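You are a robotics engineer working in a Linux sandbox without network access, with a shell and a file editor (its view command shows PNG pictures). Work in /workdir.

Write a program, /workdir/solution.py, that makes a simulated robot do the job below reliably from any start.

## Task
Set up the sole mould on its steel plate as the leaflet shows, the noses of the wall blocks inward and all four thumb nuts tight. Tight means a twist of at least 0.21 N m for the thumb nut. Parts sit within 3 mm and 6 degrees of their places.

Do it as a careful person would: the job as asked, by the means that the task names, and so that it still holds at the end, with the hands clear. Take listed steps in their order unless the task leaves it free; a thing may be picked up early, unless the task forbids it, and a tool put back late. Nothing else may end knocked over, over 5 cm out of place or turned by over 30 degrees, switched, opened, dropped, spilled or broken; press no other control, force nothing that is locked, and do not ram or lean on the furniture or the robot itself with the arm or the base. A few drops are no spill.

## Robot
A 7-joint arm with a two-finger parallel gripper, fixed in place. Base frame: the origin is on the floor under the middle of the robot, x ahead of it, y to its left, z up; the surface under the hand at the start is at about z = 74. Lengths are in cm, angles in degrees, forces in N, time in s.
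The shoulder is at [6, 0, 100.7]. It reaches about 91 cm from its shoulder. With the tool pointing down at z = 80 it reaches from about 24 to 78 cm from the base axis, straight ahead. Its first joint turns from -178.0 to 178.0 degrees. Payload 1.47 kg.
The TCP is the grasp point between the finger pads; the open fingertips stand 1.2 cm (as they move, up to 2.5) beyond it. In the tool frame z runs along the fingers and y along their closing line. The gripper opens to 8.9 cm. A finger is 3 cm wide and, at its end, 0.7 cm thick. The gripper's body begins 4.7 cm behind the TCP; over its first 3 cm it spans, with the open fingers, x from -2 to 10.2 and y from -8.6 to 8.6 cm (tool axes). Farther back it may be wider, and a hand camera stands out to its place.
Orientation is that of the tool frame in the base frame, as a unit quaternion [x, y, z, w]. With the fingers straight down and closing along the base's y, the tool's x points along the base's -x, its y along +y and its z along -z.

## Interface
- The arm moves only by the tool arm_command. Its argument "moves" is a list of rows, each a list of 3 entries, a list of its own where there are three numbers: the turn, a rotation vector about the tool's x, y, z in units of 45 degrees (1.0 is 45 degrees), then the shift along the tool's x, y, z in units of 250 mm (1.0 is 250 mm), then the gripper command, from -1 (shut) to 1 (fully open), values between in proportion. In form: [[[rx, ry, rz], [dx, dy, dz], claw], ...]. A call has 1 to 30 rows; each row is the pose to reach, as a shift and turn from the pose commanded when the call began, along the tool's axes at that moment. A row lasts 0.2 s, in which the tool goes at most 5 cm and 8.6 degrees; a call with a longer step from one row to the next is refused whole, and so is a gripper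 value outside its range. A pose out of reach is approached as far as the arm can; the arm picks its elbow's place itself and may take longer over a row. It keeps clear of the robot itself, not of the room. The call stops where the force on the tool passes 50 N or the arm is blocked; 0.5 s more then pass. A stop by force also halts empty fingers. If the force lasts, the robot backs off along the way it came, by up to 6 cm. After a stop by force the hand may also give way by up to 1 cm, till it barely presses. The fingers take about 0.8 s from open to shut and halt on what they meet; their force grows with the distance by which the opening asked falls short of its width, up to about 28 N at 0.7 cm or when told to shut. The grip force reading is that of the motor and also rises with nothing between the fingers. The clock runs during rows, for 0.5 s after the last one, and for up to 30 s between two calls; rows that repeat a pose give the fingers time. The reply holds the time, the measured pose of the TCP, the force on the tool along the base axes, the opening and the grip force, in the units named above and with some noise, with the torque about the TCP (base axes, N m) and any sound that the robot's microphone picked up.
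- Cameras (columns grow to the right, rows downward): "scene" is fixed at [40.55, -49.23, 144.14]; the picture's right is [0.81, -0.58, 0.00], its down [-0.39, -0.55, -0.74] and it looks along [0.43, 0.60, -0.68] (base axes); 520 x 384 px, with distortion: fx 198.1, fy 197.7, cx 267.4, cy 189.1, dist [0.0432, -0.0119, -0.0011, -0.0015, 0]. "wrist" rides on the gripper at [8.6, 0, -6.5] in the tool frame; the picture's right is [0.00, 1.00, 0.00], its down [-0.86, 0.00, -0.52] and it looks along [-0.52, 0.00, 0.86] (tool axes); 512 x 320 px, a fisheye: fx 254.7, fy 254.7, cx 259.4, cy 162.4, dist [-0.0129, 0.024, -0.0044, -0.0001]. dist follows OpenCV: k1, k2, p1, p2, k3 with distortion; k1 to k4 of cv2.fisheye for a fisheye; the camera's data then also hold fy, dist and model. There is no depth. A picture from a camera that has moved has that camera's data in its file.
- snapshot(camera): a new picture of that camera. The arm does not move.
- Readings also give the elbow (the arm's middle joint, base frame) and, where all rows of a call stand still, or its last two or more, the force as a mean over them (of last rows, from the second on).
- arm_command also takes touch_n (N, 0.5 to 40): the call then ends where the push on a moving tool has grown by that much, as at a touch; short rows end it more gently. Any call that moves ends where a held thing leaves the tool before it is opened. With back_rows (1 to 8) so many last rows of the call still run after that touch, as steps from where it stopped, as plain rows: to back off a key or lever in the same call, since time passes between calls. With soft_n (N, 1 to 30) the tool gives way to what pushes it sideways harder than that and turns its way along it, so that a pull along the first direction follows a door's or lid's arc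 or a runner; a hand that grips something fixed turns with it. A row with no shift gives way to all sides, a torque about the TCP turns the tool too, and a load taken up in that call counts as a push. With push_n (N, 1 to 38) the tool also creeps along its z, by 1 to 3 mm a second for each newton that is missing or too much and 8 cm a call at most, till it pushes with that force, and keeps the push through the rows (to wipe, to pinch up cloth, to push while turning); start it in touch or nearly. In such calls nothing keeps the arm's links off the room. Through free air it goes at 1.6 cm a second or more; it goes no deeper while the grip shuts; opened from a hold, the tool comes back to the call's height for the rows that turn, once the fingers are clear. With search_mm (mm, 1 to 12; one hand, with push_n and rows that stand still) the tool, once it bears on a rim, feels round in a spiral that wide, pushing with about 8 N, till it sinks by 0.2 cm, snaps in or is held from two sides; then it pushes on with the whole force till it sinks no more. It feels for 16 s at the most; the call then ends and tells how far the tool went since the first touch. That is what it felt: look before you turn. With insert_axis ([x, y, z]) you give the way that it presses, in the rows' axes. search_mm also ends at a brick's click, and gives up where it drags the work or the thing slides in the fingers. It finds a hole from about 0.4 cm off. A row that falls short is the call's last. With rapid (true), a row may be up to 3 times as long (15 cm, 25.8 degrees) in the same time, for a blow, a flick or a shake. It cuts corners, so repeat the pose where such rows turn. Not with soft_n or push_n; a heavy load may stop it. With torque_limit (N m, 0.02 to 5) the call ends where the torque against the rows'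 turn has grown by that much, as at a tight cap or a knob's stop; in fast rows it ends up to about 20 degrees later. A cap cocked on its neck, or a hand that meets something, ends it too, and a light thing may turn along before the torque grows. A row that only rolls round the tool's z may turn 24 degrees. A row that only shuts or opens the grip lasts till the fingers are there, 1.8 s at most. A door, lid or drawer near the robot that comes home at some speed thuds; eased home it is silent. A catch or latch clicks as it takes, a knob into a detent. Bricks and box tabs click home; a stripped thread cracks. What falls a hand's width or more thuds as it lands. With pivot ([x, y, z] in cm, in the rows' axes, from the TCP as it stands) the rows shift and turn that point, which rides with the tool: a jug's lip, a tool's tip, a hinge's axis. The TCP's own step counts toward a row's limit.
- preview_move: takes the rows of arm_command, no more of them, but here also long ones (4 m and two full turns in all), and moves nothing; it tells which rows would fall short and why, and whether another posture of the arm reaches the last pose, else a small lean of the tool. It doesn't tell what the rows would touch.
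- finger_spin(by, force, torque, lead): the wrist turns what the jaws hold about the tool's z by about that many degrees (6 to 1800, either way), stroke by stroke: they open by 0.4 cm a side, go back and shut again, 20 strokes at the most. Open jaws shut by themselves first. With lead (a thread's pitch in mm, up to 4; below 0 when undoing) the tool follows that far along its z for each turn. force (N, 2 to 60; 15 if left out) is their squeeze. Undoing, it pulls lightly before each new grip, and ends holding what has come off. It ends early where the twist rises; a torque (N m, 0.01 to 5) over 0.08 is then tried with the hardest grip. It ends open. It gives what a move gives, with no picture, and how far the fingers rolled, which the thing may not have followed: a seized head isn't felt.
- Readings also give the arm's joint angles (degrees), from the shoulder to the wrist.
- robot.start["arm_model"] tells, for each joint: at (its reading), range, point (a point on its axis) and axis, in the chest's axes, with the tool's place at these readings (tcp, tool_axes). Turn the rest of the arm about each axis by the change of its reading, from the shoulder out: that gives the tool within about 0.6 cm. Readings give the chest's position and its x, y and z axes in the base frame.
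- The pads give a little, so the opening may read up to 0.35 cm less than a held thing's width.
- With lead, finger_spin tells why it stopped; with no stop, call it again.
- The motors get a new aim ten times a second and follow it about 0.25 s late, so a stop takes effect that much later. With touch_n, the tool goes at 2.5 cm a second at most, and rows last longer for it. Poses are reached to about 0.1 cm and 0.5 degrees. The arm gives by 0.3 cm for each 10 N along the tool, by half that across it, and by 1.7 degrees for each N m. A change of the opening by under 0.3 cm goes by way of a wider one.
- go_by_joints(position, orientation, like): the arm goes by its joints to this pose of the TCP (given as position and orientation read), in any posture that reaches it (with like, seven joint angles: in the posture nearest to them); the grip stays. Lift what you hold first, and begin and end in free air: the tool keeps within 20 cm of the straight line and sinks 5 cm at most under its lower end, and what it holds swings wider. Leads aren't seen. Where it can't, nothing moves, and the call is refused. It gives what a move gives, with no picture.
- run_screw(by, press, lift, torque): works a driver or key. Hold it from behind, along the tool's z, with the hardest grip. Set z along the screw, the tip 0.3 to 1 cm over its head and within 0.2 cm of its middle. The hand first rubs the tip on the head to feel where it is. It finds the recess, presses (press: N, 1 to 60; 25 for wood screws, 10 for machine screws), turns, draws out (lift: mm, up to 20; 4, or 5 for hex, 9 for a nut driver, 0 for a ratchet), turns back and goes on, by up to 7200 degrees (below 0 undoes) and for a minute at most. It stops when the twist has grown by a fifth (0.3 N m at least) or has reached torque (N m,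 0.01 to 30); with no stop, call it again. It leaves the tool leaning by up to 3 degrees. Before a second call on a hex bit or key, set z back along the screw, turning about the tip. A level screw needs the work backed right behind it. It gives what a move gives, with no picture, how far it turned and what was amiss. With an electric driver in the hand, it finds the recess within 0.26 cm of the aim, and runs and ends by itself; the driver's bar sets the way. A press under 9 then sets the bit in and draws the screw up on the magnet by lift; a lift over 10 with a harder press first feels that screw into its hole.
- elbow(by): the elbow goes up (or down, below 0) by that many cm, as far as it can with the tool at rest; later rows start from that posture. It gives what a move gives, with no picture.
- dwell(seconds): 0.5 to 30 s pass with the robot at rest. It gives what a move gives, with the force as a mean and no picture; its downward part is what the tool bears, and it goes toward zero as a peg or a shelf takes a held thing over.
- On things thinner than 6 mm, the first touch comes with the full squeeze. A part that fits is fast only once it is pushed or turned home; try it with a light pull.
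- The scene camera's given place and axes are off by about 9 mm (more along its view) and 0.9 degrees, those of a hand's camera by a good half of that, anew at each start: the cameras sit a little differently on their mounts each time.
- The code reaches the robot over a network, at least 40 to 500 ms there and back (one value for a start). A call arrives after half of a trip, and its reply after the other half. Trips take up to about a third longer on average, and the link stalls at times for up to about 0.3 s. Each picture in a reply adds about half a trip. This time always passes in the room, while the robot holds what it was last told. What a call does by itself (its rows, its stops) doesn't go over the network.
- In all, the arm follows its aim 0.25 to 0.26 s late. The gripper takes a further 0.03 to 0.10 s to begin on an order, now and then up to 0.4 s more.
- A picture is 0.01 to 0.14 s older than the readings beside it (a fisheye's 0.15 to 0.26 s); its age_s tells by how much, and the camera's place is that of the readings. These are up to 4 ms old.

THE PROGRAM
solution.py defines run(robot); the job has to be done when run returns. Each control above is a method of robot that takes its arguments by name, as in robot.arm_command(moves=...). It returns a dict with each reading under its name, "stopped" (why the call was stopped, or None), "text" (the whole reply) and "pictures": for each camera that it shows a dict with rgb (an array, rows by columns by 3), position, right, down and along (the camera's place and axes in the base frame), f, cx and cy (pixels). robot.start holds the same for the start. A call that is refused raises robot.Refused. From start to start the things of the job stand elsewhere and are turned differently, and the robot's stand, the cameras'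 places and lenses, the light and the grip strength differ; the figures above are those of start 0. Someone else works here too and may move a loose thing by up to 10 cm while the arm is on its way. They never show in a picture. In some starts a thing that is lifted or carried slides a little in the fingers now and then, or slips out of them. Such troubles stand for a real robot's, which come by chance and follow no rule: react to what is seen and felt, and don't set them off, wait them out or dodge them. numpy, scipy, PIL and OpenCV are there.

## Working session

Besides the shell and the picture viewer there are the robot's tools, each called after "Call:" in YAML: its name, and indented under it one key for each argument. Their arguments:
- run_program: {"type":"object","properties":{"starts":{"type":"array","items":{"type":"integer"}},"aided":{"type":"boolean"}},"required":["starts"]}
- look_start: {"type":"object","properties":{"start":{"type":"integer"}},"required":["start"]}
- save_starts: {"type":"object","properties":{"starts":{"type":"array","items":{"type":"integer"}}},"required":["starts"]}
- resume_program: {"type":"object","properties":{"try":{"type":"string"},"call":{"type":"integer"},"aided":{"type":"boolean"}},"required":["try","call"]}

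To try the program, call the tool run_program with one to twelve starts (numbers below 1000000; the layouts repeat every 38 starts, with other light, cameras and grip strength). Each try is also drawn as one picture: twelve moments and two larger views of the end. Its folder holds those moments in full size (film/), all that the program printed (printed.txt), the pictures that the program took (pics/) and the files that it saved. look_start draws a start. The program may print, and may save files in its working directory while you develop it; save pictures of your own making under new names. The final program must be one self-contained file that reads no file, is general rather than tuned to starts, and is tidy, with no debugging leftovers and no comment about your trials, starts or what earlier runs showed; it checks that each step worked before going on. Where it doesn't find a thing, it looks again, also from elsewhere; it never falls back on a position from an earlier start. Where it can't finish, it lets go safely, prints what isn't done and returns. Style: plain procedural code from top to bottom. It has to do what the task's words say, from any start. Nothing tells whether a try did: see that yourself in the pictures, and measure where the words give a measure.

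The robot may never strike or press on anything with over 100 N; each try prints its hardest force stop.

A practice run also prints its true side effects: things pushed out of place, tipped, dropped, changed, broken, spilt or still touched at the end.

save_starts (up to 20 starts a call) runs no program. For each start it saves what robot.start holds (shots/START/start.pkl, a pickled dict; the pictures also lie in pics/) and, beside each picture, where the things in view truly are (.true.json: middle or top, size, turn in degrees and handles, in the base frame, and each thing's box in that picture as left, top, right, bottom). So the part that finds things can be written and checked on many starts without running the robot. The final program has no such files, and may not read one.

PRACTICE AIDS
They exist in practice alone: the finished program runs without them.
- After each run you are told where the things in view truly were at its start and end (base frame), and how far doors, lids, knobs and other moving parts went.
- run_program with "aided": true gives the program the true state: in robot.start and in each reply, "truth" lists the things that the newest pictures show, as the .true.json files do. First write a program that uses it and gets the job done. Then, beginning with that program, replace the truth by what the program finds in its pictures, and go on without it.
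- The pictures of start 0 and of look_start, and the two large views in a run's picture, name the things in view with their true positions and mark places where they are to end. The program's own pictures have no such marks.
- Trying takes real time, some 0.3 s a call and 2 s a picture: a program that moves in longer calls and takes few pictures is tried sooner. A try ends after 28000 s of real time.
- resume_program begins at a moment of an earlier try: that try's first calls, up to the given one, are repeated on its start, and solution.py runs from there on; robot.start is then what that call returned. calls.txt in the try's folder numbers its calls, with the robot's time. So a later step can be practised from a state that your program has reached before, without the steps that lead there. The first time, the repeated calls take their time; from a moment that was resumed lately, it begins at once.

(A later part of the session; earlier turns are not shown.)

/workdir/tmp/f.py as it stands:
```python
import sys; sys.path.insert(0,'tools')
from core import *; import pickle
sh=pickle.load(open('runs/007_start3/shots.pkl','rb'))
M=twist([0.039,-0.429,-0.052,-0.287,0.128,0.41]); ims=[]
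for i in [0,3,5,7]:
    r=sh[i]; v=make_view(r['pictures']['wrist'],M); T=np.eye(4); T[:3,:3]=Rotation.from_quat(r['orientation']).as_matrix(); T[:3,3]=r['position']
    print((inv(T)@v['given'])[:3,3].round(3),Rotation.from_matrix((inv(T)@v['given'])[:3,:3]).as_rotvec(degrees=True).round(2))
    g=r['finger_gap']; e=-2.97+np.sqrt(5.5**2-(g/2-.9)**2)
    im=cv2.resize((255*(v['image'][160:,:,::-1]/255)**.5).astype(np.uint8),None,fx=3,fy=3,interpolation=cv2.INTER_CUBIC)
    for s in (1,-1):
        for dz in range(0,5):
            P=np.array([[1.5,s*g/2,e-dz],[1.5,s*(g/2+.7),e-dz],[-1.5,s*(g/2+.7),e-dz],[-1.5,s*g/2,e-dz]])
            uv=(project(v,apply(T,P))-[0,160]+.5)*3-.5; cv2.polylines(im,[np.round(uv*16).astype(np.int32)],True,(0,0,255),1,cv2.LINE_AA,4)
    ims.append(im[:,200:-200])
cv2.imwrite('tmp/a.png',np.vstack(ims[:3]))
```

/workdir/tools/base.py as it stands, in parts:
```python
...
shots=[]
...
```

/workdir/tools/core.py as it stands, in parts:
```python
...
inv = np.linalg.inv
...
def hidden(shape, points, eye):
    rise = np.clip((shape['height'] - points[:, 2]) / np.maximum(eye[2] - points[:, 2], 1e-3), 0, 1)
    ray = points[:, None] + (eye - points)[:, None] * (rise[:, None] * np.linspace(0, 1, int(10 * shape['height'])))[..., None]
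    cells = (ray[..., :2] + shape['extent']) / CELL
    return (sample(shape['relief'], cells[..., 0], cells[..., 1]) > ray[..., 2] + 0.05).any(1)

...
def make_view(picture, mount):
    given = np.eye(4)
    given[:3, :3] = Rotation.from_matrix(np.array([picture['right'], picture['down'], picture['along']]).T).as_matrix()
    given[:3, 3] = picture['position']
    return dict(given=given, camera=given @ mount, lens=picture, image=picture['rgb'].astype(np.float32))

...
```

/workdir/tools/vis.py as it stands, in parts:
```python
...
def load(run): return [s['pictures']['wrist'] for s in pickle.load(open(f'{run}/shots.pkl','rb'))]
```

View /workdir/tmp/a.png

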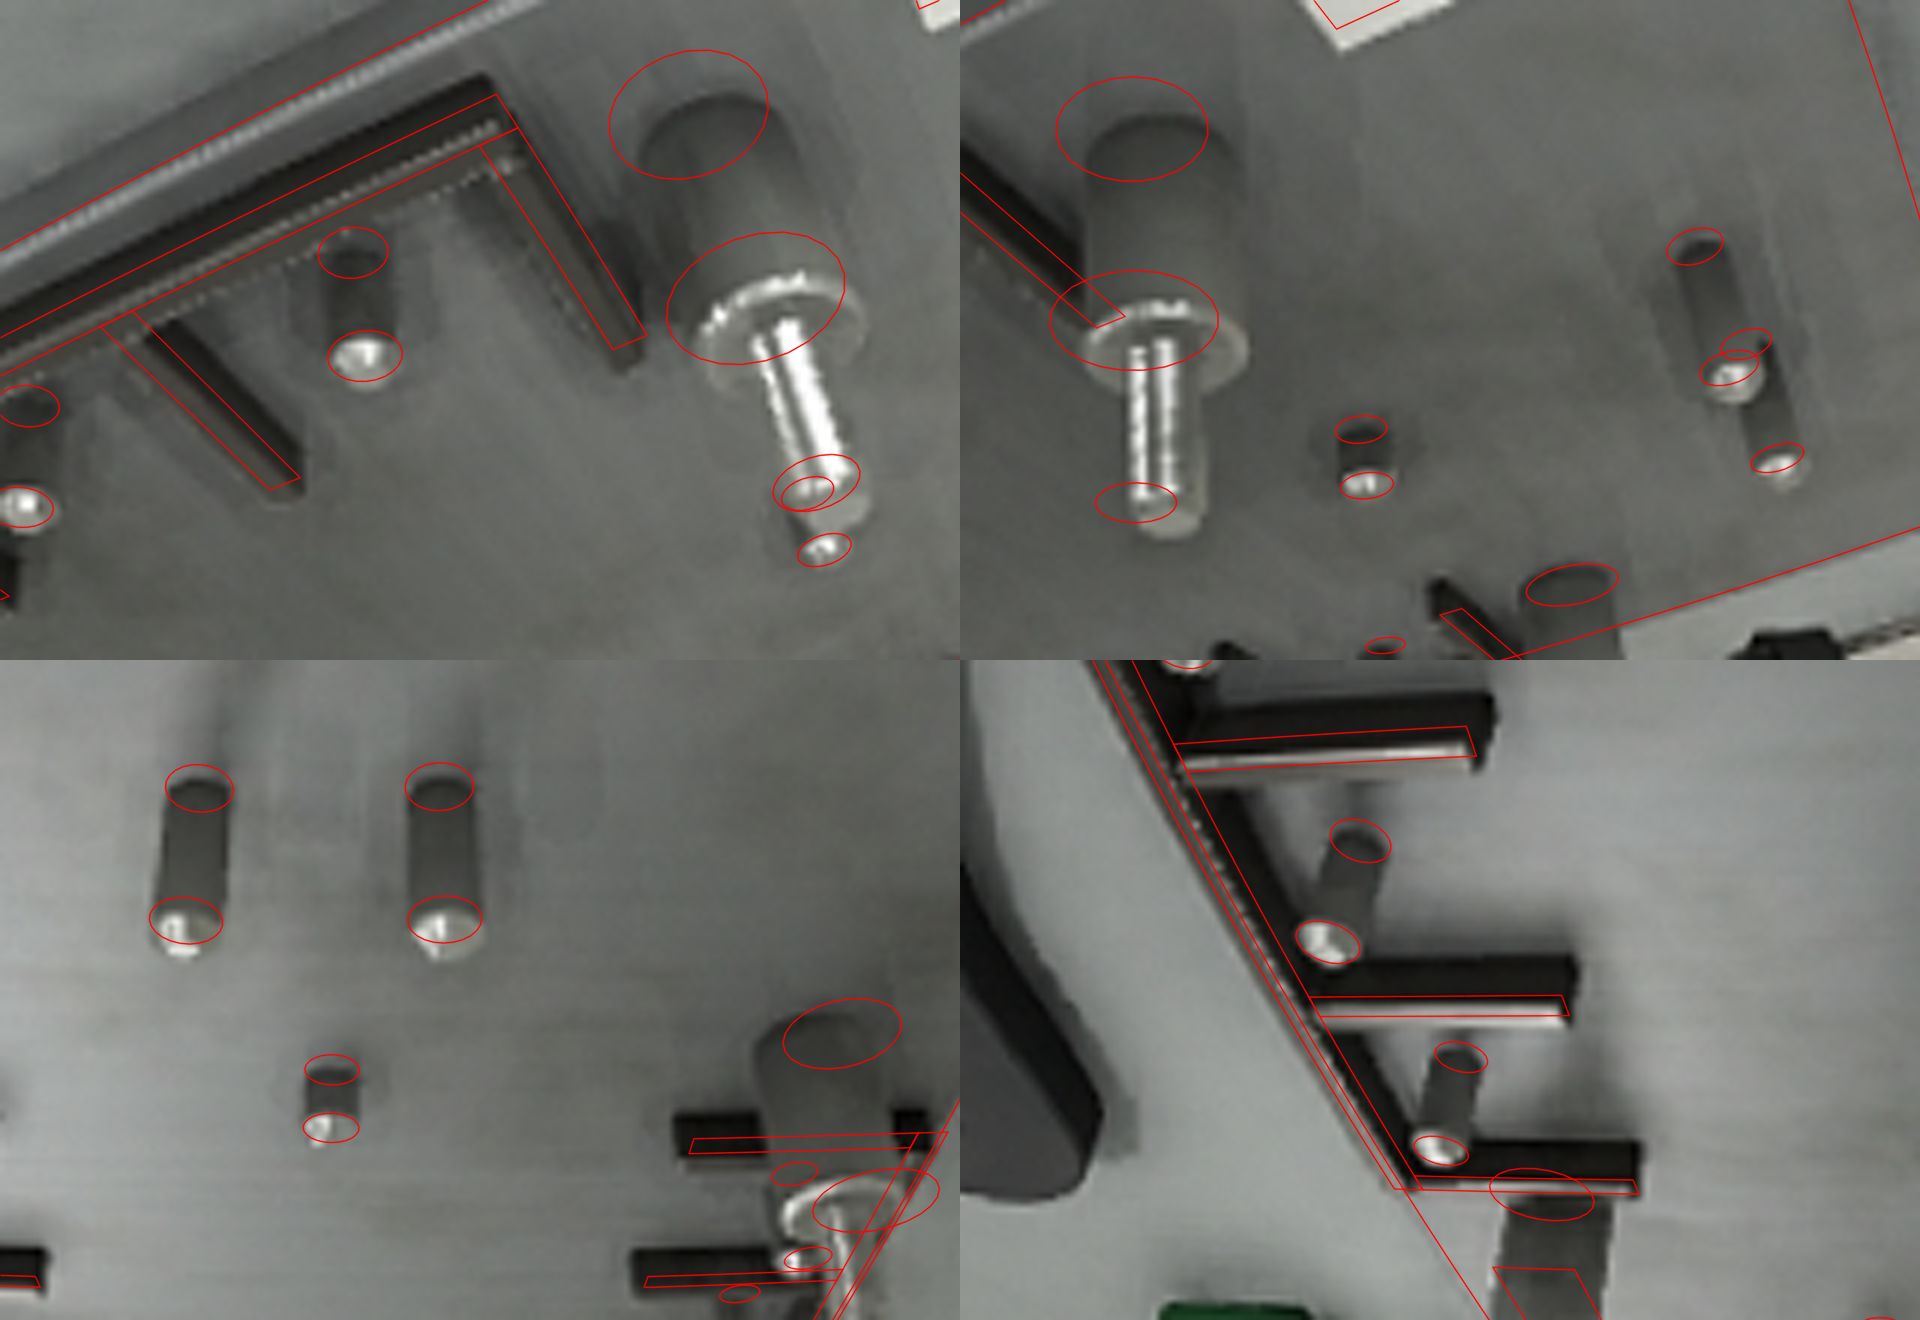

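```bash
cd /workdir; python3 - <<'E'
import sys; sys.path.insert(0,'tools')
from core import *; import pickle,re
sh=pickle.load(open('runs/007_start3/shots.pkl','rb'))
print({k:v for k,v in sh[0].items() if k!='pictures'})
for r in sh: p=r['pictures']['wrist']; print(p['position'],p['right'],p['along'])
L=[]
for s in range(20):
    r=pickle.load(open(f'shots/{s}/start.pkl','rb')); v=make_view(r['pictures']['wrist'],np.eye(4))
    T=np.eye(4); T[:3,:3]=Rotation.from_quat(r['orientation']).as_matrix(); T[:3,3]=r['position']
    D=inv(T)@v['given']; L.append(np.r_[D[:3,3],Rotation.from_matrix(D[:3,:3]).as_euler('ZXY',degrees=True)])
L=np.array(L); print(L.round(2)[:8],L.mean(0).round(3),L.std(0).round(3))
E
```

```text
{'stopped': None, 'text': 'taken', 'taken': ''}
[45.02 55.77 84.54] [ 0.8196 -0.5729 -0.0009] [-0.2955 -0.4213 -0.8574]
[44.92 55.91 84.38] [ 8.197e-01 -5.727e-01 -8.000e-04] [-0.2952 -0.4214 -0.8574]
[44.92 55.92 84.46] [ 8.196e-01 -5.729e-01 -8.000e-04] [-0.2952 -0.4213 -0.8575]
[44.81 56.12 84.42] [ 0.8197 -0.5727 -0.0009] [-0.2957 -0.422  -0.857 ]
[44.8  56.   84.29] [ 0.8198 -0.5726 -0.0078] [-0.3035 -0.4229 -0.8539]
[44.86 56.03 84.45] [ 0.8147 -0.5798 -0.0009] [-0.2995 -0.4196 -0.8569]
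[44.89 56.1  84.45] [ 8.199e-01 -5.726e-01 -7.000e-04] [-0.2962 -0.423  -0.8563]
[44.98 56.06 84.44] [ 0.8197 -0.5727 -0.0013] [-0.2967 -0.4226 -0.8564]
[[ 8.590e+00  0.000e+00 -6.510e+00  8.999e+01 -3.108e+01  1.300e-01]
 [ 8.660e+00 -2.000e-02 -6.510e+00  9.013e+01 -3.111e+01  1.000e-01]
 [ 8.680e+00 -3.000e-02 -6.480e+00  8.996e+01 -3.106e+01  2.000e-02]
 [ 8.710e+00  1.000e-02 -6.490e+00  9.007e+01 -3.111e+01  8.000e-02]
 [ 8.690e+00  0.000e+00 -6.470e+00  8.991e+01 -3.110e+01 -3.000e-02]
 [ 8.610e+00 -1.000e-02 -6.490e+00  8.997e+01 -3.120e+01 -3.000e-02]
 [ 8.630e+00  2.000e-02 -6.490e+00  8.999e+01 -3.129e+01  3.000e-02]
 [ 8.620e+00  5.000e-02 -6.500e+00  9.000e+01 -3.107e+01 -4.000e-02]] [ 8.6330e+00  2.0000e-03 -6.4860e+00  9.0000e+01 -3.1118e+01  5.0000e-03] [0.038 0.04  0.013 0.052 0.059 0.067]
```

```bash
cd /workdir; python3 - <<'E'
s=open('tmp/f.py').read()
s=s.replace("T=np.eye(4); T[:3,:3]=Rotation.from_quat(r['orientation']).as_matrix(); T[:3,3]=r['position']","H=np.eye(4); H[:3,:3]=Rotation.from_euler('ZX',[90,-31.12],degrees=True).as_matrix(); H[:3,3]=8.63,0,-6.49; T=v['given']@inv(H)")
s=s.replace("g=r['finger_gap']","g={0:8.9,3:5.34,5:3.16,7:0}[i]")
s=s.replace("    print((inv","    #print((inv")
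open('tmp/f.py','w').write(s)
E
python3 tmp/f.py
```

```text
(no output)
```

View /workdir/tmp/a.png

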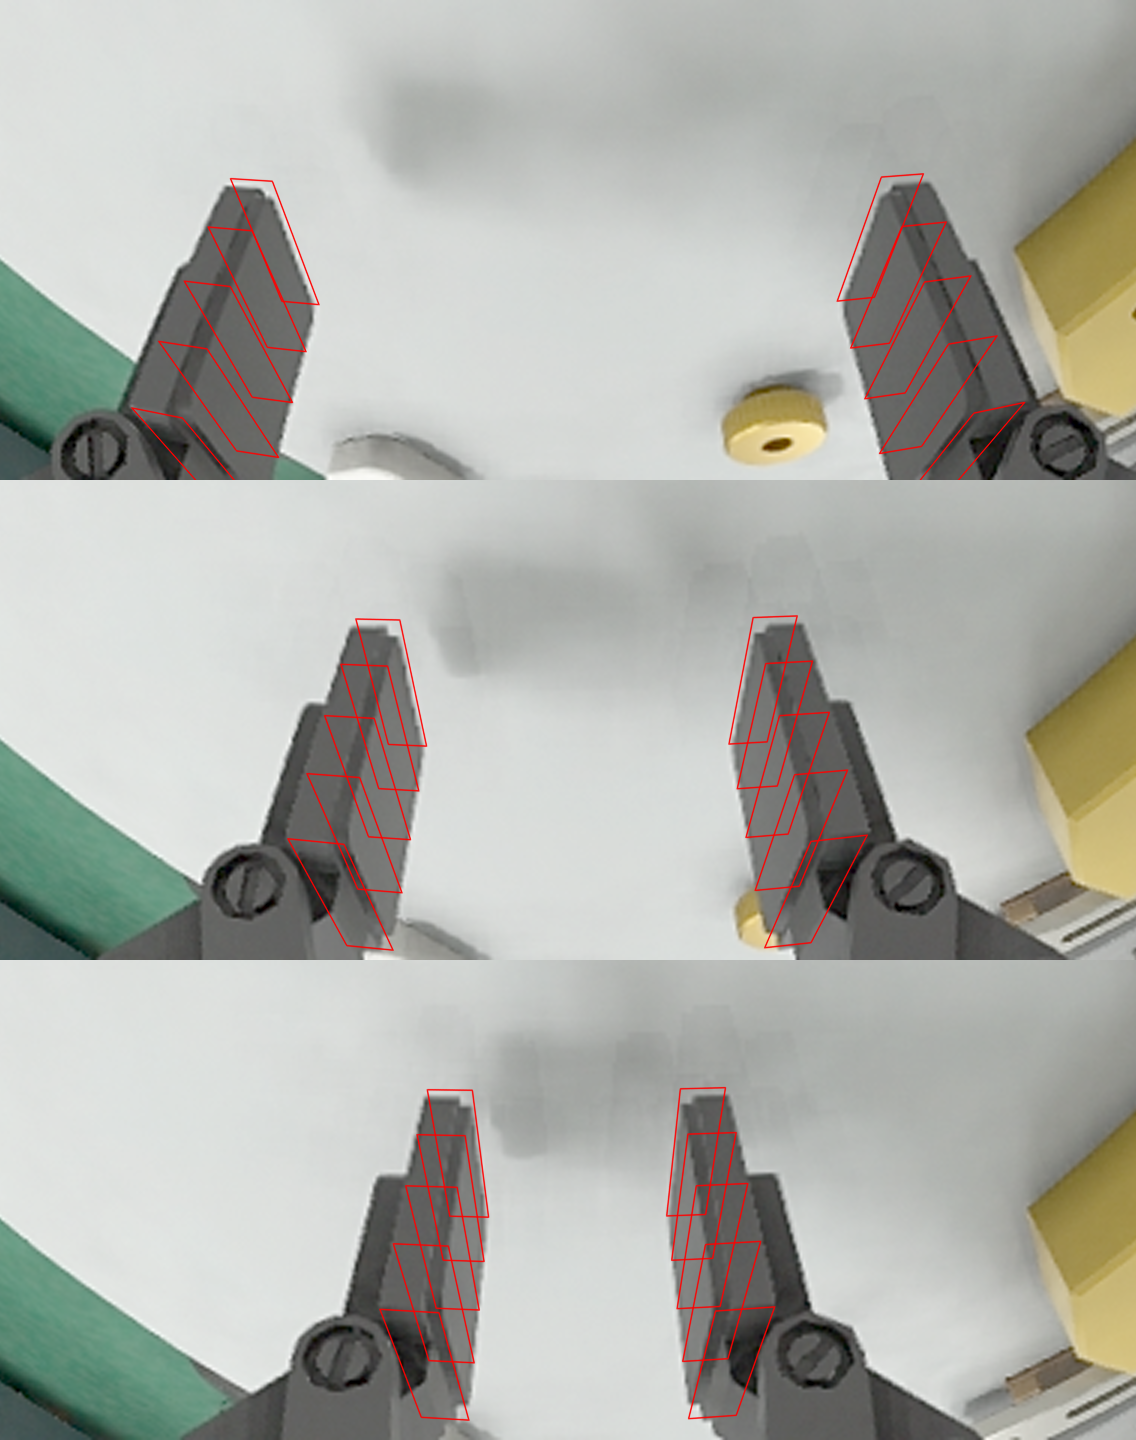

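```bash
cd /workdir; mkdir -p src; cat > src/1_geometry.py <<'E'
"""Set up the sole mould: sole bed, arch pad, heel and toe pads, wall blocks, covers, thumb nuts.

Lengths are in cm and angles in degrees. A pose is a 4 x 4 matrix. The frame of a part
has its origin under the part's middle; that of the plate lies on the plate's top, with
x toward the toe. The dict called job carries the robot and all that is known so far.
"""
import cv2
import numpy as np
from numpy.linalg import inv, norm
from scipy.optimize import least_squares
from scipy.spatial.transform import Rotation


class GiveUp(Exception):
    """A step cannot be finished."""


# ---------------------------------------------------------------- poses and outlines

def wrap(angle):
    return (angle + 180) % 360 - 180


def twist(six):
    """The pose with this shift and this rotation vector."""
    matrix = np.eye(4)
    matrix[:3, :3] = Rotation.from_rotvec(six[3:], degrees=True).as_matrix()
    matrix[:3, 3] = six[:3]
    return matrix


def untwist(matrix):
    return np.r_[matrix[:3, 3], Rotation.from_matrix(matrix[:3, :3]).as_rotvec(degrees=True)]


def pose(x=0, y=0, z=0, yaw=0):
    return twist([x, y, z, 0, 0, yaw])


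def apply(matrix, points):
    return np.asarray(points, float) @ matrix[:3, :3].T + matrix[:3, 3]


def turned_about(point, rotation):
    return pose(*point) @ twist([0, 0, 0, *rotation]) @ inv(pose(*point))


def yaw_of(matrix):
    return np.degrees(np.arctan2(matrix[1, 0], matrix[0, 0]))


def tilt_of(matrix):
    return np.degrees(np.arccos(min(1, abs(matrix[2, 2]))))


def ring(x, y, radius, count=20):
    angle = np.arange(count) * 2 * np.pi / count
    return np.c_[x + radius * np.cos(angle), y + radius * np.sin(angle)]


def box(x0, x1, y0, y1):
    (x0, x1), (y0, y1) = sorted((x0, x1)), sorted((y0, y1))
    return np.array([(x0, y0), (x1, y0), (x1, y1), (x0, y1)], float)


def rounded(x, half_x, half_y, radius):
    corners = []
    for quarter, (side_x, side_y) in enumerate([(1, 1), (-1, 1), (-1, -1), (1, -1)]):
        angle = np.radians(90 * quarter + np.linspace(2, 88, 5))
        corners.append(np.c_[x + side_x * (half_x - radius) + radius * np.cos(angle),
                             side_y * (half_y - radius) + radius * np.sin(angle)])
    return np.vstack(corners)


def mirrored(half):
    """The counter-clockwise outline made of this half and its mirror image in the x axis."""
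    half = np.array(half, float)
    whole = np.vstack([half, half[half[:, 1] != 0][::-1] * [1, -1]])
    return whole if cv2.contourArea(whole.astype(np.float32), True) > 0 else whole[::-1]


TOP, FOOT, UPRIGHT, FLAT = range(4)
RELIEF_CELL = 0.04


def solid(prisms, hollows=(), step=0.2):
    """Points on the edges, and a height map, of upright prisms (outline, low, high) with hollows on top."""
    height = max(high for _, _, high in prisms)
    rows = []
    for outline, low, high in [*prisms, *[(hollow[::-1], height, height) for hollow in hollows]]:
        sides = np.roll(outline, -1, 0) - outline
        along = sides / norm(sides, axis=1, keepdims=True)
        outward = along[:, ::-1] * [1, -1]
        for i, corner in enumerate(outline):
            count = max(1, round(norm(sides[i]) / step))
            for share in (np.arange(count) + 0.5) / count:
                for sort, z in [(TOP, high), (FOOT, low)] if high > low else [(FLAT, high)]:
                    rows.append([*corner + share * sides[i], z, *along[i], 0,
                                 *outward[i], *outward[i], high - low, sort])
            for z in np.arange(low + step, high - step / 2, step):
                rows.append([*corner, z, 0, 0, 1, *outward[i], *outward[i - 1], high - low, UPRIGHT])
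    rows = np.array(rows)
    extent = np.abs(rows[:, :2]).max(0) + 0.5
    relief = np.zeros((2 * extent[::-1] / RELIEF_CELL).astype(int), np.float32)
    for outline, _, high in sorted(prisms, key=lambda prism: prism[2]):
        cv2.fillPoly(relief, [np.round((outline + extent) / RELIEF_CELL).astype(np.int32)], float(high))
    face = relief.copy()
    for hollow in hollows:
        cv2.fillPoly(face, [np.round((hollow + extent) / RELIEF_CELL).astype(np.int32)], 0)
    return dict(points=rows[:, :3], along=rows[:, 3:6], outward=rows[:, 6:8], outward_before=rows[:, 8:10],
                wall=rows[:, 10], sort=rows[:, 11], height=height, extent=extent, outline=prisms[0][0],
                relief=cv2.erode(relief, np.ones((5, 5))),
                face=np.argwhere(face[::3, ::3] > 0)[:, ::-1] * 3 * RELIEF_CELL - extent)


E
cat > src/2_things.py <<'E'
# ---------------------------------------------------------------- the things of the job

BENCH_Z = 74.0
PLATE_THICKNESS = 1.4
POSTS = [(x, y) for y in (7.0, -7.0) for x in (-8.8, 8.8)]
LABELS = [box(-16.1, -11.5, -9.1, -7.5), box(11.5, 16.1, -9.1, -7.5)]
RIBS = [box(x - 0.22, x + 0.22, 5.24 * side, 9.1 * side) for x in (-6.9, -2.3, 2.3, 6.9) for side in (1, -1)]
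RIBS += [box(-7.12, 7.12, 8.87 * side, 9.39 * side) for side in (1, -1)]
PINS = [(x, y * side, height) for side in (1, -1) for x, y, height in
        [(-13.9, 1.4, 2.0), (13.9, 2.1, 2.0), (-4.6, 7.6, 1.4), (0, 7.6, 1.4), (4.6, 7.6, 1.4)]]
PINS += [(-8, 0, 0.8), (6, 0, 0.8)]
PLATE = solid([(label, 0, 0) for label in LABELS] + [(rib, 0, 0.8) for rib in RIBS]
              + [(ring(x, y, 0.39, 12), 0, height) for x, y, height in PINS]
              + [(ring(x, y, 0.9), 0, 2.75) for x, y in POSTS]
              + [(ring(x, y, 0.37, 12), 2.75, 4.75) for x, y in POSTS], step=0.25)

SOLE = mirrored([(-11.05, 0), (-10.9, 0.85), (-10.5, 1.6), (-10, 2.15), (-9, 2.73), (-8, 2.9), (-7, 2.88),
                 (-6, 2.8), (-5, 2.68), (-4, 2.55), (-3, 2.48), (-2, 2.52), (-1, 2.65), (0, 2.83), (1, 3.05),
                 (2, 3.27), (3, 3.5), (4, 3.7), (5, 3.73), (6, 3.6), (7, 3.38), (8, 3.03), (9, 2.55),
                 (10, 1.85), (10.6, 1.15), (10.95, 0.5), (11.05, 0)])
HEEL = mirrored([(-3.83, 3.13), (-0.05, 4.86), (3.8, 4.86), (3.8, 3.36), (2.9, 3.2), (2.0, 2.83), (1.25, 2.25),
                 (0.68, 1.5), (0.38, 0.75), (0.28, 0)])
TOE = mirrored([(3.83, 3.13), (0.05, 4.86), (-3.8, 4.86), (-3.8, 3.28), (-2.9, 3.0), (-2.0, 2.52), (-1.25, 1.9),
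                (-0.68, 1.2), (-0.36, 0.55), (-0.26, 0)])


def wall_block(length, hue):
    """A wall block with its nose toward -x."""
    half = length / 2
    outline = mirrored([(half, 1.98), (0.6 - half, 1.98), (-half, 1.2)])
    return dict(shape=solid([(outline, 0, 2.8)], [ring(half - 1.15, 0, 0.46)]), hue=hue, period=360)


KINDS = {
    'sole bed': dict(shape=solid([(SOLE, 0, 1.3)], [ring(-8, 0, 0.46), ring(6, 0, 0.46), rounded(-1.8, 2.28, 1.48, 0.8)]),
                     shade='dark', period=360),
    'arch pad': dict(shape=solid([(rounded(0, 2.19, 1.39, 0.7), 0, 1.4)]), shade='white', period=180),
    'heel pad': dict(shape=solid([(HEEL, 0, 2.8)], [ring(-2.1, y, 0.46) for y in (1.4, -1.4)]), hue=46, period=360),
    'toe pad': dict(shape=solid([(TOE, 0, 2.8)], [ring(2.1, y, 0.46) for y in (2.1, -2.1)]), hue=22, period=360),
    'red wall block': wall_block(5.3, 1),
    'blue wall block': wall_block(5.4, 222),
    'green wall block': wall_block(4.6, 132),
    'slotted cover': dict(shape=solid([(rounded(0, 10.38, 1.58, 0.4), 0, 0.8)],
                                      [ring(-8.8, 0, 0.47), ring(8.8, 0, 0.47), rounded(0, 6.6, 0.5, 0.48)]),
                          shade='steel', period=180, lies_at=1.0),
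    'thumb nut': dict(shape=solid([(ring(0, 0, 1.37, 40), 0, 1.5)], [ring(0, 0, 0.42)]), hue=42, period=0),
}


E
cat > src/3_vision.py <<'E'
# ---------------------------------------------------------------- seeing

CAMERA_IN_TOOL = pose(8.63, 0, -6.49, 90) @ twist([0, 0, 0, -31.12, 0, 0])


def tip_length(gap):
    """How far the fingertips stand beyond the TCP at this opening."""
    return np.sqrt(5.5 ** 2 - (gap / 2 - 0.9) ** 2) - 2.97


def sample(image, x, y):
    rows = len(x)
    values = cv2.remap(image, np.float32(x).reshape(rows, -1), np.float32(y).reshape(rows, -1), cv2.INTER_LINEAR)
    return values.reshape(x.shape + image.shape[2:])


def project(view, points):
    lens = view['lens']
    local = apply(inv(view['camera']), points)
    radius = np.hypot(local[..., 0], local[..., 1]) + 1e-9
    angle = np.arctan2(radius, local[..., 2])
    scale = angle * np.polyval([*lens['dist'][::-1], 1], np.minimum(angle, 1.5) ** 2) / radius
    return np.stack([lens['cx'] + lens['f'] * scale * local[..., 0],
                     lens['cy'] + lens['fy'] * scale * local[..., 1]], -1)


def sight_lines(lens, pixels):
    """Unit vectors, in the camera's axes, through these pixels."""
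    plane = (pixels - [lens['cx'], lens['cy']]) / [lens['f'], lens['fy']]
    radius = angle = norm(plane, axis=1) + 1e-9
    for _ in range(8):
        angle = radius / np.polyval([*lens['dist'][::-1], 1], angle ** 2)
    return np.c_[plane * (np.sin(angle) / radius)[:, None], np.cos(angle)]


def make_view(picture, gap, mount):
    """A picture of the hand camera, balanced to grey, with its poses and a mask of what the fingers leave clear."""
    given = np.eye(4)
    axes = np.array([picture['right'], picture['down'], picture['along']]).T
    given[:3, :3], given[:3, 3] = Rotation.from_matrix(axes).as_matrix(), picture['position']
    image = picture['rgb'].astype(np.float32)
    greyish = image[(image.min(2) > 0.75 * image.max(2)) & (image.min(2) > 60)]
    if len(greyish) > 1000:
        image *= 150 / np.median(greyish, axis=0)
    view = dict(given=given, camera=given @ mount, tool=given @ inv(CAMERA_IN_TOOL), lens=picture, image=image)
    clear = np.zeros(image.shape[:2], np.uint8)
    cv2.circle(clear, (round(picture['cx']), round(picture['cy'])), round(1.07 * picture['f']), 1, -1)
    for side in (1, -1):
        for half_x, inner, outer, low, high in [(1.5, 0, 0.85, 0, 4), (1.5, 0, 1.2, 1.4, 4), (2, 0, 2.2, 3.7, 6),
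                                                (1.7, 1, 4.5, 4.6, 6)]:
            corners = [(x, side * (gap / 2 + y), tip_length(gap) - z)
                       for x in (half_x, -half_x) for y in (inner, outer) for z in (low, high)]
            cv2.fillConvexPoly(clear, cv2.convexHull(np.int32(project(view, apply(view['tool'], corners)))), 0)
    view['clear'] = cv2.erode(clear, np.ones((7, 7)), borderValue=0).astype(np.float32)
    return view


def visible_edges(shape, eye):
    """Which edge points of a shape show from this place, given in the shape's frame."""
    points, sort = shape['points'], shape['sort']
    toward = eye - points
    facing = (toward[:, :2] * shape['outward']).sum(1)
    facing_before = (toward[:, :2] * shape['outward_before']).sum(1)
    wall_pixels = 255 * shape['wall'] * facing / (toward ** 2).sum(1)
    chosen = np.flatnonzero((sort == FLAT) | (sort == TOP) & ((facing <= 0) | (wall_pixels > 3.5))
                            | (sort == FOOT) & (facing > 0) | (sort == UPRIGHT) & (facing * facing_before < 0))
    rise = np.clip((shape['height'] - points[chosen, 2]) / np.maximum(toward[chosen, 2], 1e-3), 0, 1)
    shares = np.outer(rise, np.linspace(0, 1, int(10 * shape['height'])))
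    rays = points[chosen, None] + toward[chosen, None] * shares[..., None]
    cells = (rays[..., :2] + shape['extent']) / RELIEF_CELL
    return chosen[(sample(shape['relief'], cells[..., 0], cells[..., 1]) < rays[..., 2] + 0.05).all(1)]


def seek_edges(view, points, along, reach):
    """For each point the nearest strong edge within reach pixels: its pixel, its normal and its contrast."""
    pixels = project(view, points)
    tangent = project(view, points + 0.01 * along) - pixels
    tangent /= norm(tangent, axis=1, keepdims=True) + 1e-12
    normal = tangent[:, ::-1] * [1, -1]
    offsets = np.arange(-reach - 1, reach + 1.01, 0.25)
    grid = (pixels[:, None, None] + normal[:, None, None] * offsets[:, None, None]
            + tangent[:, None, None] * np.array([-1.2, -0.4, 0.4, 1.2])[:, None])
    profile = sample(view['image'], grid[..., 0], grid[..., 1]).mean(2)
    slope, offsets = norm(profile[:, 6:] - profile[:, :-6], axis=2), offsets[3:-3]
    middle = slope[:, 1:-1]
    merit = ((middle >= slope[:, :-2]) & (middle > slope[:, 2:])) * np.sqrt(middle)
    best = (merit * np.exp(-0.5 * (offsets[1:-1] / reach) ** 2)).argmax(1) + 1
    before, peak, after = (slope[np.arange(len(best)), best + k] for k in (-1, 0, 1))
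    found = (merit.max(1) > 0) & (peak > 9)
    shift = offsets[best] + 0.125 * (before - after) / np.minimum(before - 2 * peak + after, -1e-6)
    return pixels + normal * (shift * found)[:, None], normal, peak * found


def fit(views, shape, start, slack, pivot=None, mount_slack=0, reaches=(4, 3, 2, 1.5), hidden=None):
    """Move a shape till its edges lie on those in the views.

    slack tells how far it may shift and turn in the axes of pivot, mount_slack the same for the camera.
    Gives the pose, the share of the edge points that found an edge, and the change of the camera's mount.
    """
    pivot = start if pivot is None else pivot
    scale = np.r_[slack, np.zeros(6) + mount_slack]
    free = np.flatnonzero(scale)

    def unpack(values):
        change = np.zeros(12)
        change[free] = values * scale[free]
        return pivot @ twist(change[:6]) @ inv(pivot) @ start, twist(change[6:])

    def misses(values):
        placed, remount = unpack(values)
        return np.concatenate([((project(dict(view, camera=view['camera'] @ remount), apply(placed, points))
                                 - pixels) * normal).sum(1) for view, points, pixels, normal, _ in matches])

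    values = np.zeros(len(free))
    for reach in reaches:
        placed, remount = unpack(values)
        matches = []
        for view in views:
            moved = dict(view, camera=view['camera'] @ remount)
            chosen = visible_edges(shape, apply(inv(placed), moved['camera'][:3, 3]))
            if hidden is not None:
                chosen = chosen[~hidden(shape['points'][chosen])]
            chosen = chosen[sample(view['clear'], *project(moved, apply(placed, shape['points'][chosen])).T) > 0.5]
            if len(chosen) > 0:
                points, along = shape['points'][chosen], shape['along'][chosen] @ placed[:3, :3].T
                matches.append((view, points, *seek_edges(moved, apply(placed, points), along, reach)))
        if sum(len(match[1]) for match in matches) < 25:
            return start, 0.0, np.eye(4)
        contrast = np.concatenate([match[4] for match in matches])
        miss = misses(values)
        slopes = np.array([misses(values + 1e-3 * unit) - miss for unit in np.eye(len(free))]).T / 1e-3
        step = np.zeros(len(free))
        for round_ in range(8):
            spread = reach * (1.0, 0.6, 0.35)[min(round_, 2)]
            weight = np.minimum(contrast / 40, 1) / (1 + ((miss + slopes @ step) / spread) ** 2) ** 2
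            step = -np.linalg.solve(slopes.T @ (slopes * weight[:, None]) + np.eye(len(free)),
                                    slopes.T @ (weight * miss) + values)
        values += step
    placed, remount = unpack(values)
    return placed, np.mean((contrast > 0) & (np.abs(misses(values)) < 0.9)), remount


def from_above(views, frame, half, cell):
    """The xy plane of frame, out to half, as the views show it, and a mask of where they do."""
    x, y = np.meshgrid(*(np.arange(-h, h + cell / 2, cell) for h in half))
    points = apply(frame, np.stack([x, y, 0 * x], -1))
    image, best = np.full(x.shape + (3,), 150, np.float32), np.zeros(x.shape)
    for view in views:
        u, v = np.moveaxis(project(view, points), -1, 0)
        toward = view['camera'][:3, 3] - points
        merit = (sample(view['clear'], u, v) > 0.5) * toward[..., 2] / norm(toward, axis=2) ** 3
        merit[toward[..., 2] < 0.45 * norm(toward, axis=2)] = 0
        image[merit > best] = sample(view['image'], u, v)[merit > best]
        best = np.maximum(best, merit)
    return image, best > 0


def ramp(values, low, high):
    return np.clip((values - low) / (high - low), 0, 1).astype(np.float32)


def likeness(image, kind, cell):
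    """How much each pixel of a picture from above looks like the top of this kind, from 0 to 1."""
    hue, saturation, value = cv2.split(cv2.cvtColor(image, cv2.COLOR_RGB2HSV))
    if 'hue' in kind:
        tolerance = 14 if kind['hue'] < 90 else 35
        return ramp(np.abs(wrap(hue - kind['hue'])), 1.5 * tolerance, 0.7 * tolerance) * ramp(saturation, 0.15, 0.35)
    grey = ramp(saturation, 0.45, 0.3)
    if kind['shade'] == 'dark':
        return grey * ramp(value, 115, 90)
    if kind['shade'] == 'steel':
        return grey * ramp(value, 45, 65)
    around = cv2.medianBlur(np.uint8(np.clip(value * 0.7, 1, 255)), 2 * int(4.5 / cell) + 1) / 0.7
    return grey * ramp(value / around, 1.04, 1.16)


def correlate(image, points, weights, yaw, cell):
    """At each pixel, the weighted mean of the image over these points, turned by yaw and moved there."""
    cells = np.round(points @ pose(yaw=yaw)[:2, :2].T / cell).astype(int)
    half = np.abs(cells).max(0)
    kernel = np.zeros(2 * half[::-1] + 1, np.float32)
    np.add.at(kernel, tuple((cells + half).T[::-1]), weights / len(points))
    return cv2.filter2D(image, -1, kernel, borderType=cv2.BORDER_CONSTANT)


def best_places(score_at, yaws, frame, half, cell, apart, count):
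    """The highest peaks of score_at(yaw), at least apart from each other, as (pose, score)."""
    best, best_yaw = score_at(yaws[0]), yaws[0]
    for yaw in yaws[1:]:
        score = score_at(yaw)
        best, best_yaw = np.maximum(best, score), np.where(score > best, yaw, best_yaw)
    best_yaw = np.broadcast_to(best_yaw, best.shape)
    places = []
    for _ in range(count):
        row, column = np.unravel_index(best.argmax(), best.shape)
        places.append((frame @ pose(column * cell - half[0], row * cell - half[1], 0, best_yaw[row, column]),
                       best[row, column]))
        cv2.circle(best, (int(column), int(row)), int(apart / cell), -1.0, -1)
    return places


def find_plate(view):
    """The plate's pose by its dark ribs and white labels, and how well they match."""
    frame, half, cell = pose(*view['camera'][:2, 3], BENCH_Z + PLATE_THICKNESS + 0.3), (50, 50), 0.25
    image, seen = from_above([view], frame, half, cell)
    grey = np.log(cv2.GaussianBlur(image.mean(2), (0, 0), 0.6) + 10)
    seen = cv2.erode(np.uint8(seen), np.ones((9, 9)))
    dark = ramp(cv2.morphologyEx(grey, cv2.MORPH_BLACKHAT, np.ones((9, 9))), 0.1, 0.5) * seen
    light = ramp(cv2.morphologyEx(grey, cv2.MORPH_TOPHAT, np.ones((13, 13))), 0.1, 0.4) * seen
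    dark, light = (cv2.GaussianBlur(layer, (0, 0), 0.8) for layer in (dark, light))
    ribs, labels, bare = (solid([(outline, 0, 1) for outline in outlines])['face']
                          for outlines in (RIBS, LABELS, [box(-12, 12, 1.5, 4), box(-12, 12, -4, -1.5)]))

    def score_at(yaw):
        return (correlate(dark, ribs, 1, yaw, cell) - correlate(dark + light, bare, 1, yaw, cell)
                + 0.4 * correlate(light, labels, 1, yaw, cell))

    placed, score = best_places(score_at, np.arange(0, 360, 2.5), frame, half, cell, 10, 1)[0]
    return pose(z=-0.3) @ placed, score


def find(views, name, frame, half, count=1):
    """Parts of this name that stand on the xy plane of frame within half of its origin, best first."""
    kind = KINDS[name]
    shape = kind['shape']
    radius = norm(shape['outline'], axis=1).max()
    cell = np.clip(radius / 22, 0.12, 0.25)
    wider = np.add(half, radius + 0.5)
    image, seen = from_above(views, frame @ pose(z=shape['height']), wider, cell)
    like = likeness(image, kind, cell) * seen
    if like.sum() * cell ** 2 < 2:
        return []
    smooth = cv2.GaussianBlur(image, (0, 0), 0.7)
    across, down = cv2.Sobel(smooth, -1, 1, 0) / 8, cv2.Sobel(smooth, -1, 0, 1) / 8
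    direction = ((across + 1j * down) ** 2).sum(2) / ((across ** 2 + down ** 2).sum(2) + 40)
    direction *= cv2.erode(np.uint8(seen), np.ones((7, 7)))
    real, imaginary = (cv2.GaussianBlur(np.float32(part), (0, 0), 0.6) for part in (direction.real, direction.imag))
    rim = np.isin(shape['sort'], (TOP, FLAT))
    rim_points, rim_direction = shape['points'][rim, :2], (shape['outward'][rim] @ [1, 1j]) ** 2
    x, y = np.meshgrid(*(np.arange(-h, h + cell / 2, cell) for h in wider))
    allowed = np.float32((np.abs(x) <= half[0]) & (np.abs(y) <= half[1]))

    def score_at(yaw):
        weights = rim_direction * np.exp(2j * np.radians(yaw))
        edges = (correlate(real, rim_points, weights.real, yaw, cell)
                 + correlate(imaginary, rim_points, weights.imag, yaw, cell))
        return edges * correlate(like, shape['face'], 1, yaw, cell) * allowed

    yaws = np.arange(0, max(kind['period'], 1), min(6, np.degrees(2 * cell / radius)))
    found = []
    for guess, score in best_places(score_at, yaws, frame, wider, cell, 2.5, count):
        if score > 0.15:
            turns = (0, 90, 180, 270) if 'block' in name else (0,)
            fits = [fit(views, shape, guess @ pose(yaw=yaw), [1, 1, 0, 0, 0, 10 * bool(kind['period'])])
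                    for yaw in turns]
            placed, support, _ = max(fits, key=lambda result: result[1])
            found.append(dict(name=name, pose=placed, support=support, score=score))
    return found


def calibrate_mount(views):
    """How the camera truly sits on the hand: so that the sight lines to features seen twice meet."""
    sift = cv2.SIFT_create(contrastThreshold=0.02)
    features = []
    for view in views:
        grey = cv2.cvtColor(view['lens']['rgb'], cv2.COLOR_RGB2GRAY)
        grey, clear = (cv2.resize(layer, None, fx=2, fy=2, interpolation=cv2.INTER_CUBIC)
                       for layer in (grey, np.uint8(view['clear'])))
        points, descriptors = sift.detectAndCompute(grey, clear)
        pixels = np.array([point.pt for point in points]) / 2 - 0.375
        features.append((view['given'], sight_lines(view['lens'], pixels), descriptors))
    pairs = []
    for i, (given_a, lines_a, descriptors_a) in enumerate(features):
        for given_b, lines_b, descriptors_b in features[:i]:
            good = [best for best, second in cv2.BFMatcher().knnMatch(descriptors_a, descriptors_b, k=2)
                    if best.distance < 0.65 * second.distance]
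            pairs.append((given_a, lines_a[[match.queryIdx for match in good]],
                          given_b, lines_b[[match.trainIdx for match in good]]))

    def misses(six):
        pixels = [np.asarray(six) * 0.5]
        for given_a, lines_a, given_b, lines_b in pairs:
            a, b = given_a @ twist(six), given_b @ twist(six)
            base = (b - a)[:3, 3]
            normal_a, normal_b = np.cross(base, lines_a @ a[:3, :3].T), np.cross(base, lines_b @ b[:3, :3].T)
            pixels.append(255 * (normal_a * (lines_b @ b[:3, :3].T)).sum(1)
                          / np.sqrt((normal_a ** 2 + normal_b ** 2).sum(1) + 1e-9))
        return np.concatenate(pixels)

    six = np.zeros(6)
    for spread in (4, 1.5, 0.4):
        six = least_squares(misses, six, loss='cauchy', f_scale=spread).x
    return twist(six)


E
cat > src/4_motion.py <<'E'
# ---------------------------------------------------------------- moving

SHOULDER = np.array([6.0, 0.0, 100.7])
FULL_GAP = 8.9
EASY_SPAN = 62.5
DOWN = twist([0, 0, 0, 0, 180, 0])


def note(job, reply):
    job['reading'] = reply
    job['tool'] = np.eye(4)
    job['tool'][:3, :3], job['tool'][:3, 3] = Rotation.from_quat(reply['orientation']).as_matrix(), reply['position']
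    return reply


def look(job):
    picture = job['robot'].snapshot(camera='wrist')['pictures']['wrist']
    view = make_view(picture, job['reading']['finger_gap'], job['mount'])
    job['tool'] = view['tool']
    return view


def azimuth(point):
    return np.degrees(np.arctan2(point[1], point[0] - SHOULDER[0]))


def radius_of(point):
    return norm(point[:2] - SHOULDER[:2])


def to_polar(tool):
    """A tool pose as radius and azimuth about the shoulder, height, roll (about that of the last joint) and lean."""
    level = pose(yaw=-azimuth(tool[:3, 3])) @ tool
    axis = np.cross([0, 0, -1], level[:3, 2])
    lean = axis * tilt_of(tool) / max(norm(axis), 1e-9)
    roll = -yaw_of(twist([0, 0, 0, *-lean]) @ level)
    return np.array([radius_of(tool[:3, 3]), azimuth(tool[:3, 3]), tool[2, 3], roll, lean[0], lean[1]])


def from_polar(polar):
    radius, bearing, z, roll, lean_x, lean_y = polar
    return pose(*SHOULDER[:2], 0, bearing) @ twist([radius, 0, z, lean_x, lean_y, 0]) @ pose(yaw=180 - roll) @ DOWN


def span(tool):
    """How far the wrist is from the shoulder at this tool pose; the straight arm spans 64.9."""
    flange = apply(tool, [0, 0, -24.7]) - SHOULDER
    along = flange @ tool[:3, 2]
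    return np.hypot(along, norm(flange - along * tool[:3, 2]) - 7.6)


def leaned_into_reach(tool, point, limit):
    """The tool pose, leaned outward about this point as little as lets the arm span it."""
    axis = pose(yaw=azimuth(point))[:3, 1]
    for angle in np.arange(0, 45, 0.25):
        leaned = turned_about(point, -angle * axis) @ tool
        if span(leaned) <= limit:
            break
    return leaned


def command(job, poses, **options):
    """Run through these tool poses in one call."""
    steps = [untwist(inv(job['tool']) @ tool) for tool in poses]
    claw = 2 * job['opening'] / FULL_GAP - 1
    moves = [[(step[3:] / 45).tolist(), (step[:3] / 25).tolist(), float(claw)] for step in steps]
    return note(job, job['robot'].arm_command(moves=moves, **options))


def straight(job, goal, step=2.0, **options):
    """A short move along a line."""
    start, change = job['tool'], untwist(inv(job['tool']) @ goal)
    count = int(min(28, max(1, np.ceil(norm(change[:3]) / step), np.ceil(norm(change[3:]) / 6))))
    return command(job, [start @ twist(change * k / count) for k in [*range(1, count + 1), count]], **options)


def travel(job, goal):
    """A move round the shoulder that keeps the last joint within its range and the elbow up."""
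    for _ in range(6):
        start, end = to_polar(job['tool']), to_polar(goal)
        joint = job['reading']['joint angles'][6]
        start[3] = joint + wrap(start[3] - joint)
        for count in range(1, 200):
            shares = np.r_[0, np.cumsum(np.minimum(np.minimum(np.arange(1, count + 1), np.arange(count, 0, -1)), 3))]
            path = [from_polar(start + (end - start) * share / shares[-1]) for share in shares]
            steps = np.array([untwist(inv(a) @ b) for a, b in zip(path, path[1:])])
            if norm(steps[:, :3], axis=1).max() < 4.5 and norm(steps[:, 3:], axis=1).max() < 8:
                break
        reply = command(job, (path[1:] + [goal])[:22])
        if abs(reply['joint angles'][2]) > 25 and not reply['stopped']:
            note(job, job['robot'].elbow(by=12))
        if reply['stopped'] or count < 22:
            break
    return reply


def view_pose(target, distance, roll=0, lean=None):
    """A tool pose from which the hand camera has the target in its middle."""
    radius = radius_of(target)
    lean = np.interp(radius, [24, 42], [0, 31]) if lean is None else lean
    for more in range(0, 40, 2):
        tool = from_polar([radius, azimuth(target), 0, roll, 0, -lean - more])
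        tool[:3, 3] += target - apply(tool @ CAMERA_IN_TOOL, [0, 0, distance])
        if span(tool) < EASY_SPAN:
            break
    return tool


E
cat > src/5_survey.py <<'E'
# ---------------------------------------------------------------- finding the plate and the parts

def locate_plate(job):
    """Find the plate, then measure it and the camera's mount together from several sides."""
    for bearing in (12, 40, -20, 70, -50):
        travel(job, view_pose(apply(pose(*SHOULDER[:2], 0, bearing), [52, 0, BENCH_Z]), 42))
        plate, score = find_plate(look(job))
        print('PLATE', untwist(plate).round(1), score)
        if score < 0.3:
            continue
        views = []
        for roll, lean, distance in [(0, 28, 27), (-60, 0, 28), (-125, 0, 28), (0, 0, 28), (60, 0, 28), (125, 0, 28)]:
            travel(job, view_pose(plate[:3, 3], distance, roll, lean))
            views.append(look(job))
        mount = calibrate_mount(views)
        views = [dict(view, camera=view['given'] @ mount) for view in views]
        plate, score = find_plate(views[0])
        fits = [fit(views, PLATE, plate @ pose(yaw=yaw), [1, 1, 0.5, 0, 0, 3], mount_slack=0.1,
                    reaches=(4, 3, 2, 1.5, 1.5)) for yaw in (0, 180)]
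        plate, support, remount = max(fits, key=lambda result: result[1])
        print('PLATE', untwist(plate).round(2), score, [f[1] for f in fits], untwist(mount).round(2), untwist(remount).round(3))
        if support > 0.4:
            job.update(plate=plate, mount=mount @ remount, bench=plate[2, 3] - PLATE_THICKNESS)
            return
    raise GiveUp('the mould plate was not found')


def bench_frame(job):
    """A frame on the bench under the plate's middle, with x along the plate and y away from the robot."""
    plate = job['plate']
    flip = 0 if plate[:2, 1] @ (plate[:3, 3] - SHOULDER)[:2] > 0 else 180
    return plate @ pose(z=-PLATE_THICKNESS, yaw=flip)


def survey(job):
    frame = bench_frame(job)
    views = []
    for x, y in [(-42, -8), (-22, 0), (0, -4), (22, 0), (42, -8)]:
        travel(job, view_pose(apply(frame, [x, y, 0]), 36))
        views.append(look(job))
    return views


E
cat > src/9_dev.py <<'E'
def run(robot):
    job = dict(robot=robot, mount=np.eye(4), opening=FULL_GAP)
    note(job, robot.start)
    locate_plate(job)
    views = survey(job)
    DEV['job'] = {k: job[k] for k in ('plate', 'mount', 'bench')}
    frame = bench_frame(job)
    for x, y in [(-40, 22), (38, 28), (0, 30)]:
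        travel(job, view_pose(apply(frame, [x, y - 8, 0]), 34, 100 * (1 if x > 0 else -1) if x else 0, 10)); look(job)
    dump()
E
cat > tools/dev_tail.py <<'E'


import pickle, time
np.set_printoptions(suppress=True, linewidth=200)
DEV = dict(views=[], truth={})
class Spy:
    def __init__(s, r): s.r = r; s.start = r.start; s.Refused = r.Refused; s.n = 0; s.keep(r.start)
    def keep(s, reply):
        for t in reply.get('truth') or []:
            DEV['truth'][(t['name'], tuple(t['centre']))] = t
        if reply.get('truth'): DEV['last'] = reply['truth']
    def __getattr__(s, name):
        def call(**kw):
            reply = getattr(s.r, name)(**kw); s.n += 1; DEV['n'] = s.n; s.keep(reply)
            if reply.get('stopped') and 'touch_n' not in kw: print('  #%d STOP' % s.n, name, reply['stopped'][:150])
            return reply
        return call
def dump(): pickle.dump(DEV, open('dev.pkl', 'wb'))
_look = look
def look(job):
    v = _look(job)
    DEV['views'].append(dict(n=DEV['n'], picture=v['lens'], gap=job['reading']['finger_gap'], mount=job['mount'], joints=job['reading']['joint angles'], truth=DEV.get('last')))
    DEV['job'] = {k: job.get(k) for k in ('plate', 'mount', 'bench')}
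    return v
_run = run
def run(robot):
    t = time.time()
    try: _run(Spy(robot))
    finally: dump(); print('real %.0f s, cpu %.0f s' % (time.time() - t, time.process_time()))
E
cat src/[1-5]*.py src/9_dev.py tools/dev_tail.py > solution.py; python3 - <<'E'
import solution as s, numpy as np,pickle,json,time
print(s.CAMERA_IN_TOOL.round(3)); T=s.from_polar([50,20,80,-70,3,-20]); print(s.to_polar(T).round(2), s.span(s.from_polar([72.4,20,76,-70,0,0])), s.from_polar([50,0,80,0,0,-20])[:3,:3].round(2))
for k in [2,3,4,5,7]:
    r=pickle.load(open(f'shots/{k}/start.pkl','rb')); v=s.make_view(r['pictures']['wrist'],8.9,np.eye(4)); t=time.time(); p,sc=s.find_plate(v)
    tr=json.load(open(f'shots/{k}/pics/000_wrist.true.json'))['things'][0]; print(s.untwist(p).round(1),sc,tr['centre'],tr['yaw'],time.time()-t)
E
```

```text
[[ 0.    -0.856 -0.517  8.63 ]
 [ 1.     0.     0.     0.   ]
 [ 0.    -0.517  0.856 -6.49 ]
 [ 0.     0.     0.     1.   ]]
[ 50.  20.  80. -70.   3. -20.] 64.8 [[ 0.94 -0.    0.34]
 [-0.   -1.    0.  ]
 [ 0.34 -0.   -0.94]]
[ 47.9  35.4  75.4   0.    0.  137.5] 0.80350596 [47.9, 35.3, 77.1] 136.0 9.7039213180542
[ 51.    5.8  75.4   0.    0.  -85. ] 0.92456794 [50.6, 5.9, 77.1] -86.0 7.5041279792785645
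[ 58.2   0.2  75.4   0.    0.  -85. ] 0.80856866 [58.6, 0.7, 77.1] -85.0 6.970643997192383
[ 52.8  45.5  75.4   0.    0.  125. ] 0.87725496 [53.2, 44.6, 77.1] 125.0 8.915183305740356
[ 52.2  -8.4  75.4  -0.   -0.  -95. ] 0.92211425 [52.5, -8.2, 77.1] -95.0 9.252589464187622
```

```bash
cd /workdir; python3 - <<'E'
s=open('src/3_vision.py').read()
s=s.replace("def find_plate(view):","def find_plate(view, yaws):").replace("best_places(score_at, np.arange(0, 360, 2.5), frame","best_places(score_at, yaws, frame").replace("(50, 50), 0.25","(45, 45), 0.25")
open('src/3_vision.py','w').write(s)
s=open('src/5_survey.py').read()
s=s.replace("find_plate(look(job))","find_plate(look(job), np.arange(0, 360, 4))").replace("find_plate(views[0])","find_plate(views[0], yaw_of(plate) + np.arange(-6, 6.1))")
open('src/5_survey.py','w').write(s)
E
cat src/[1-5]*.py src/9_dev.py tools/dev_tail.py > solution.py
```

```text
(no output)
```

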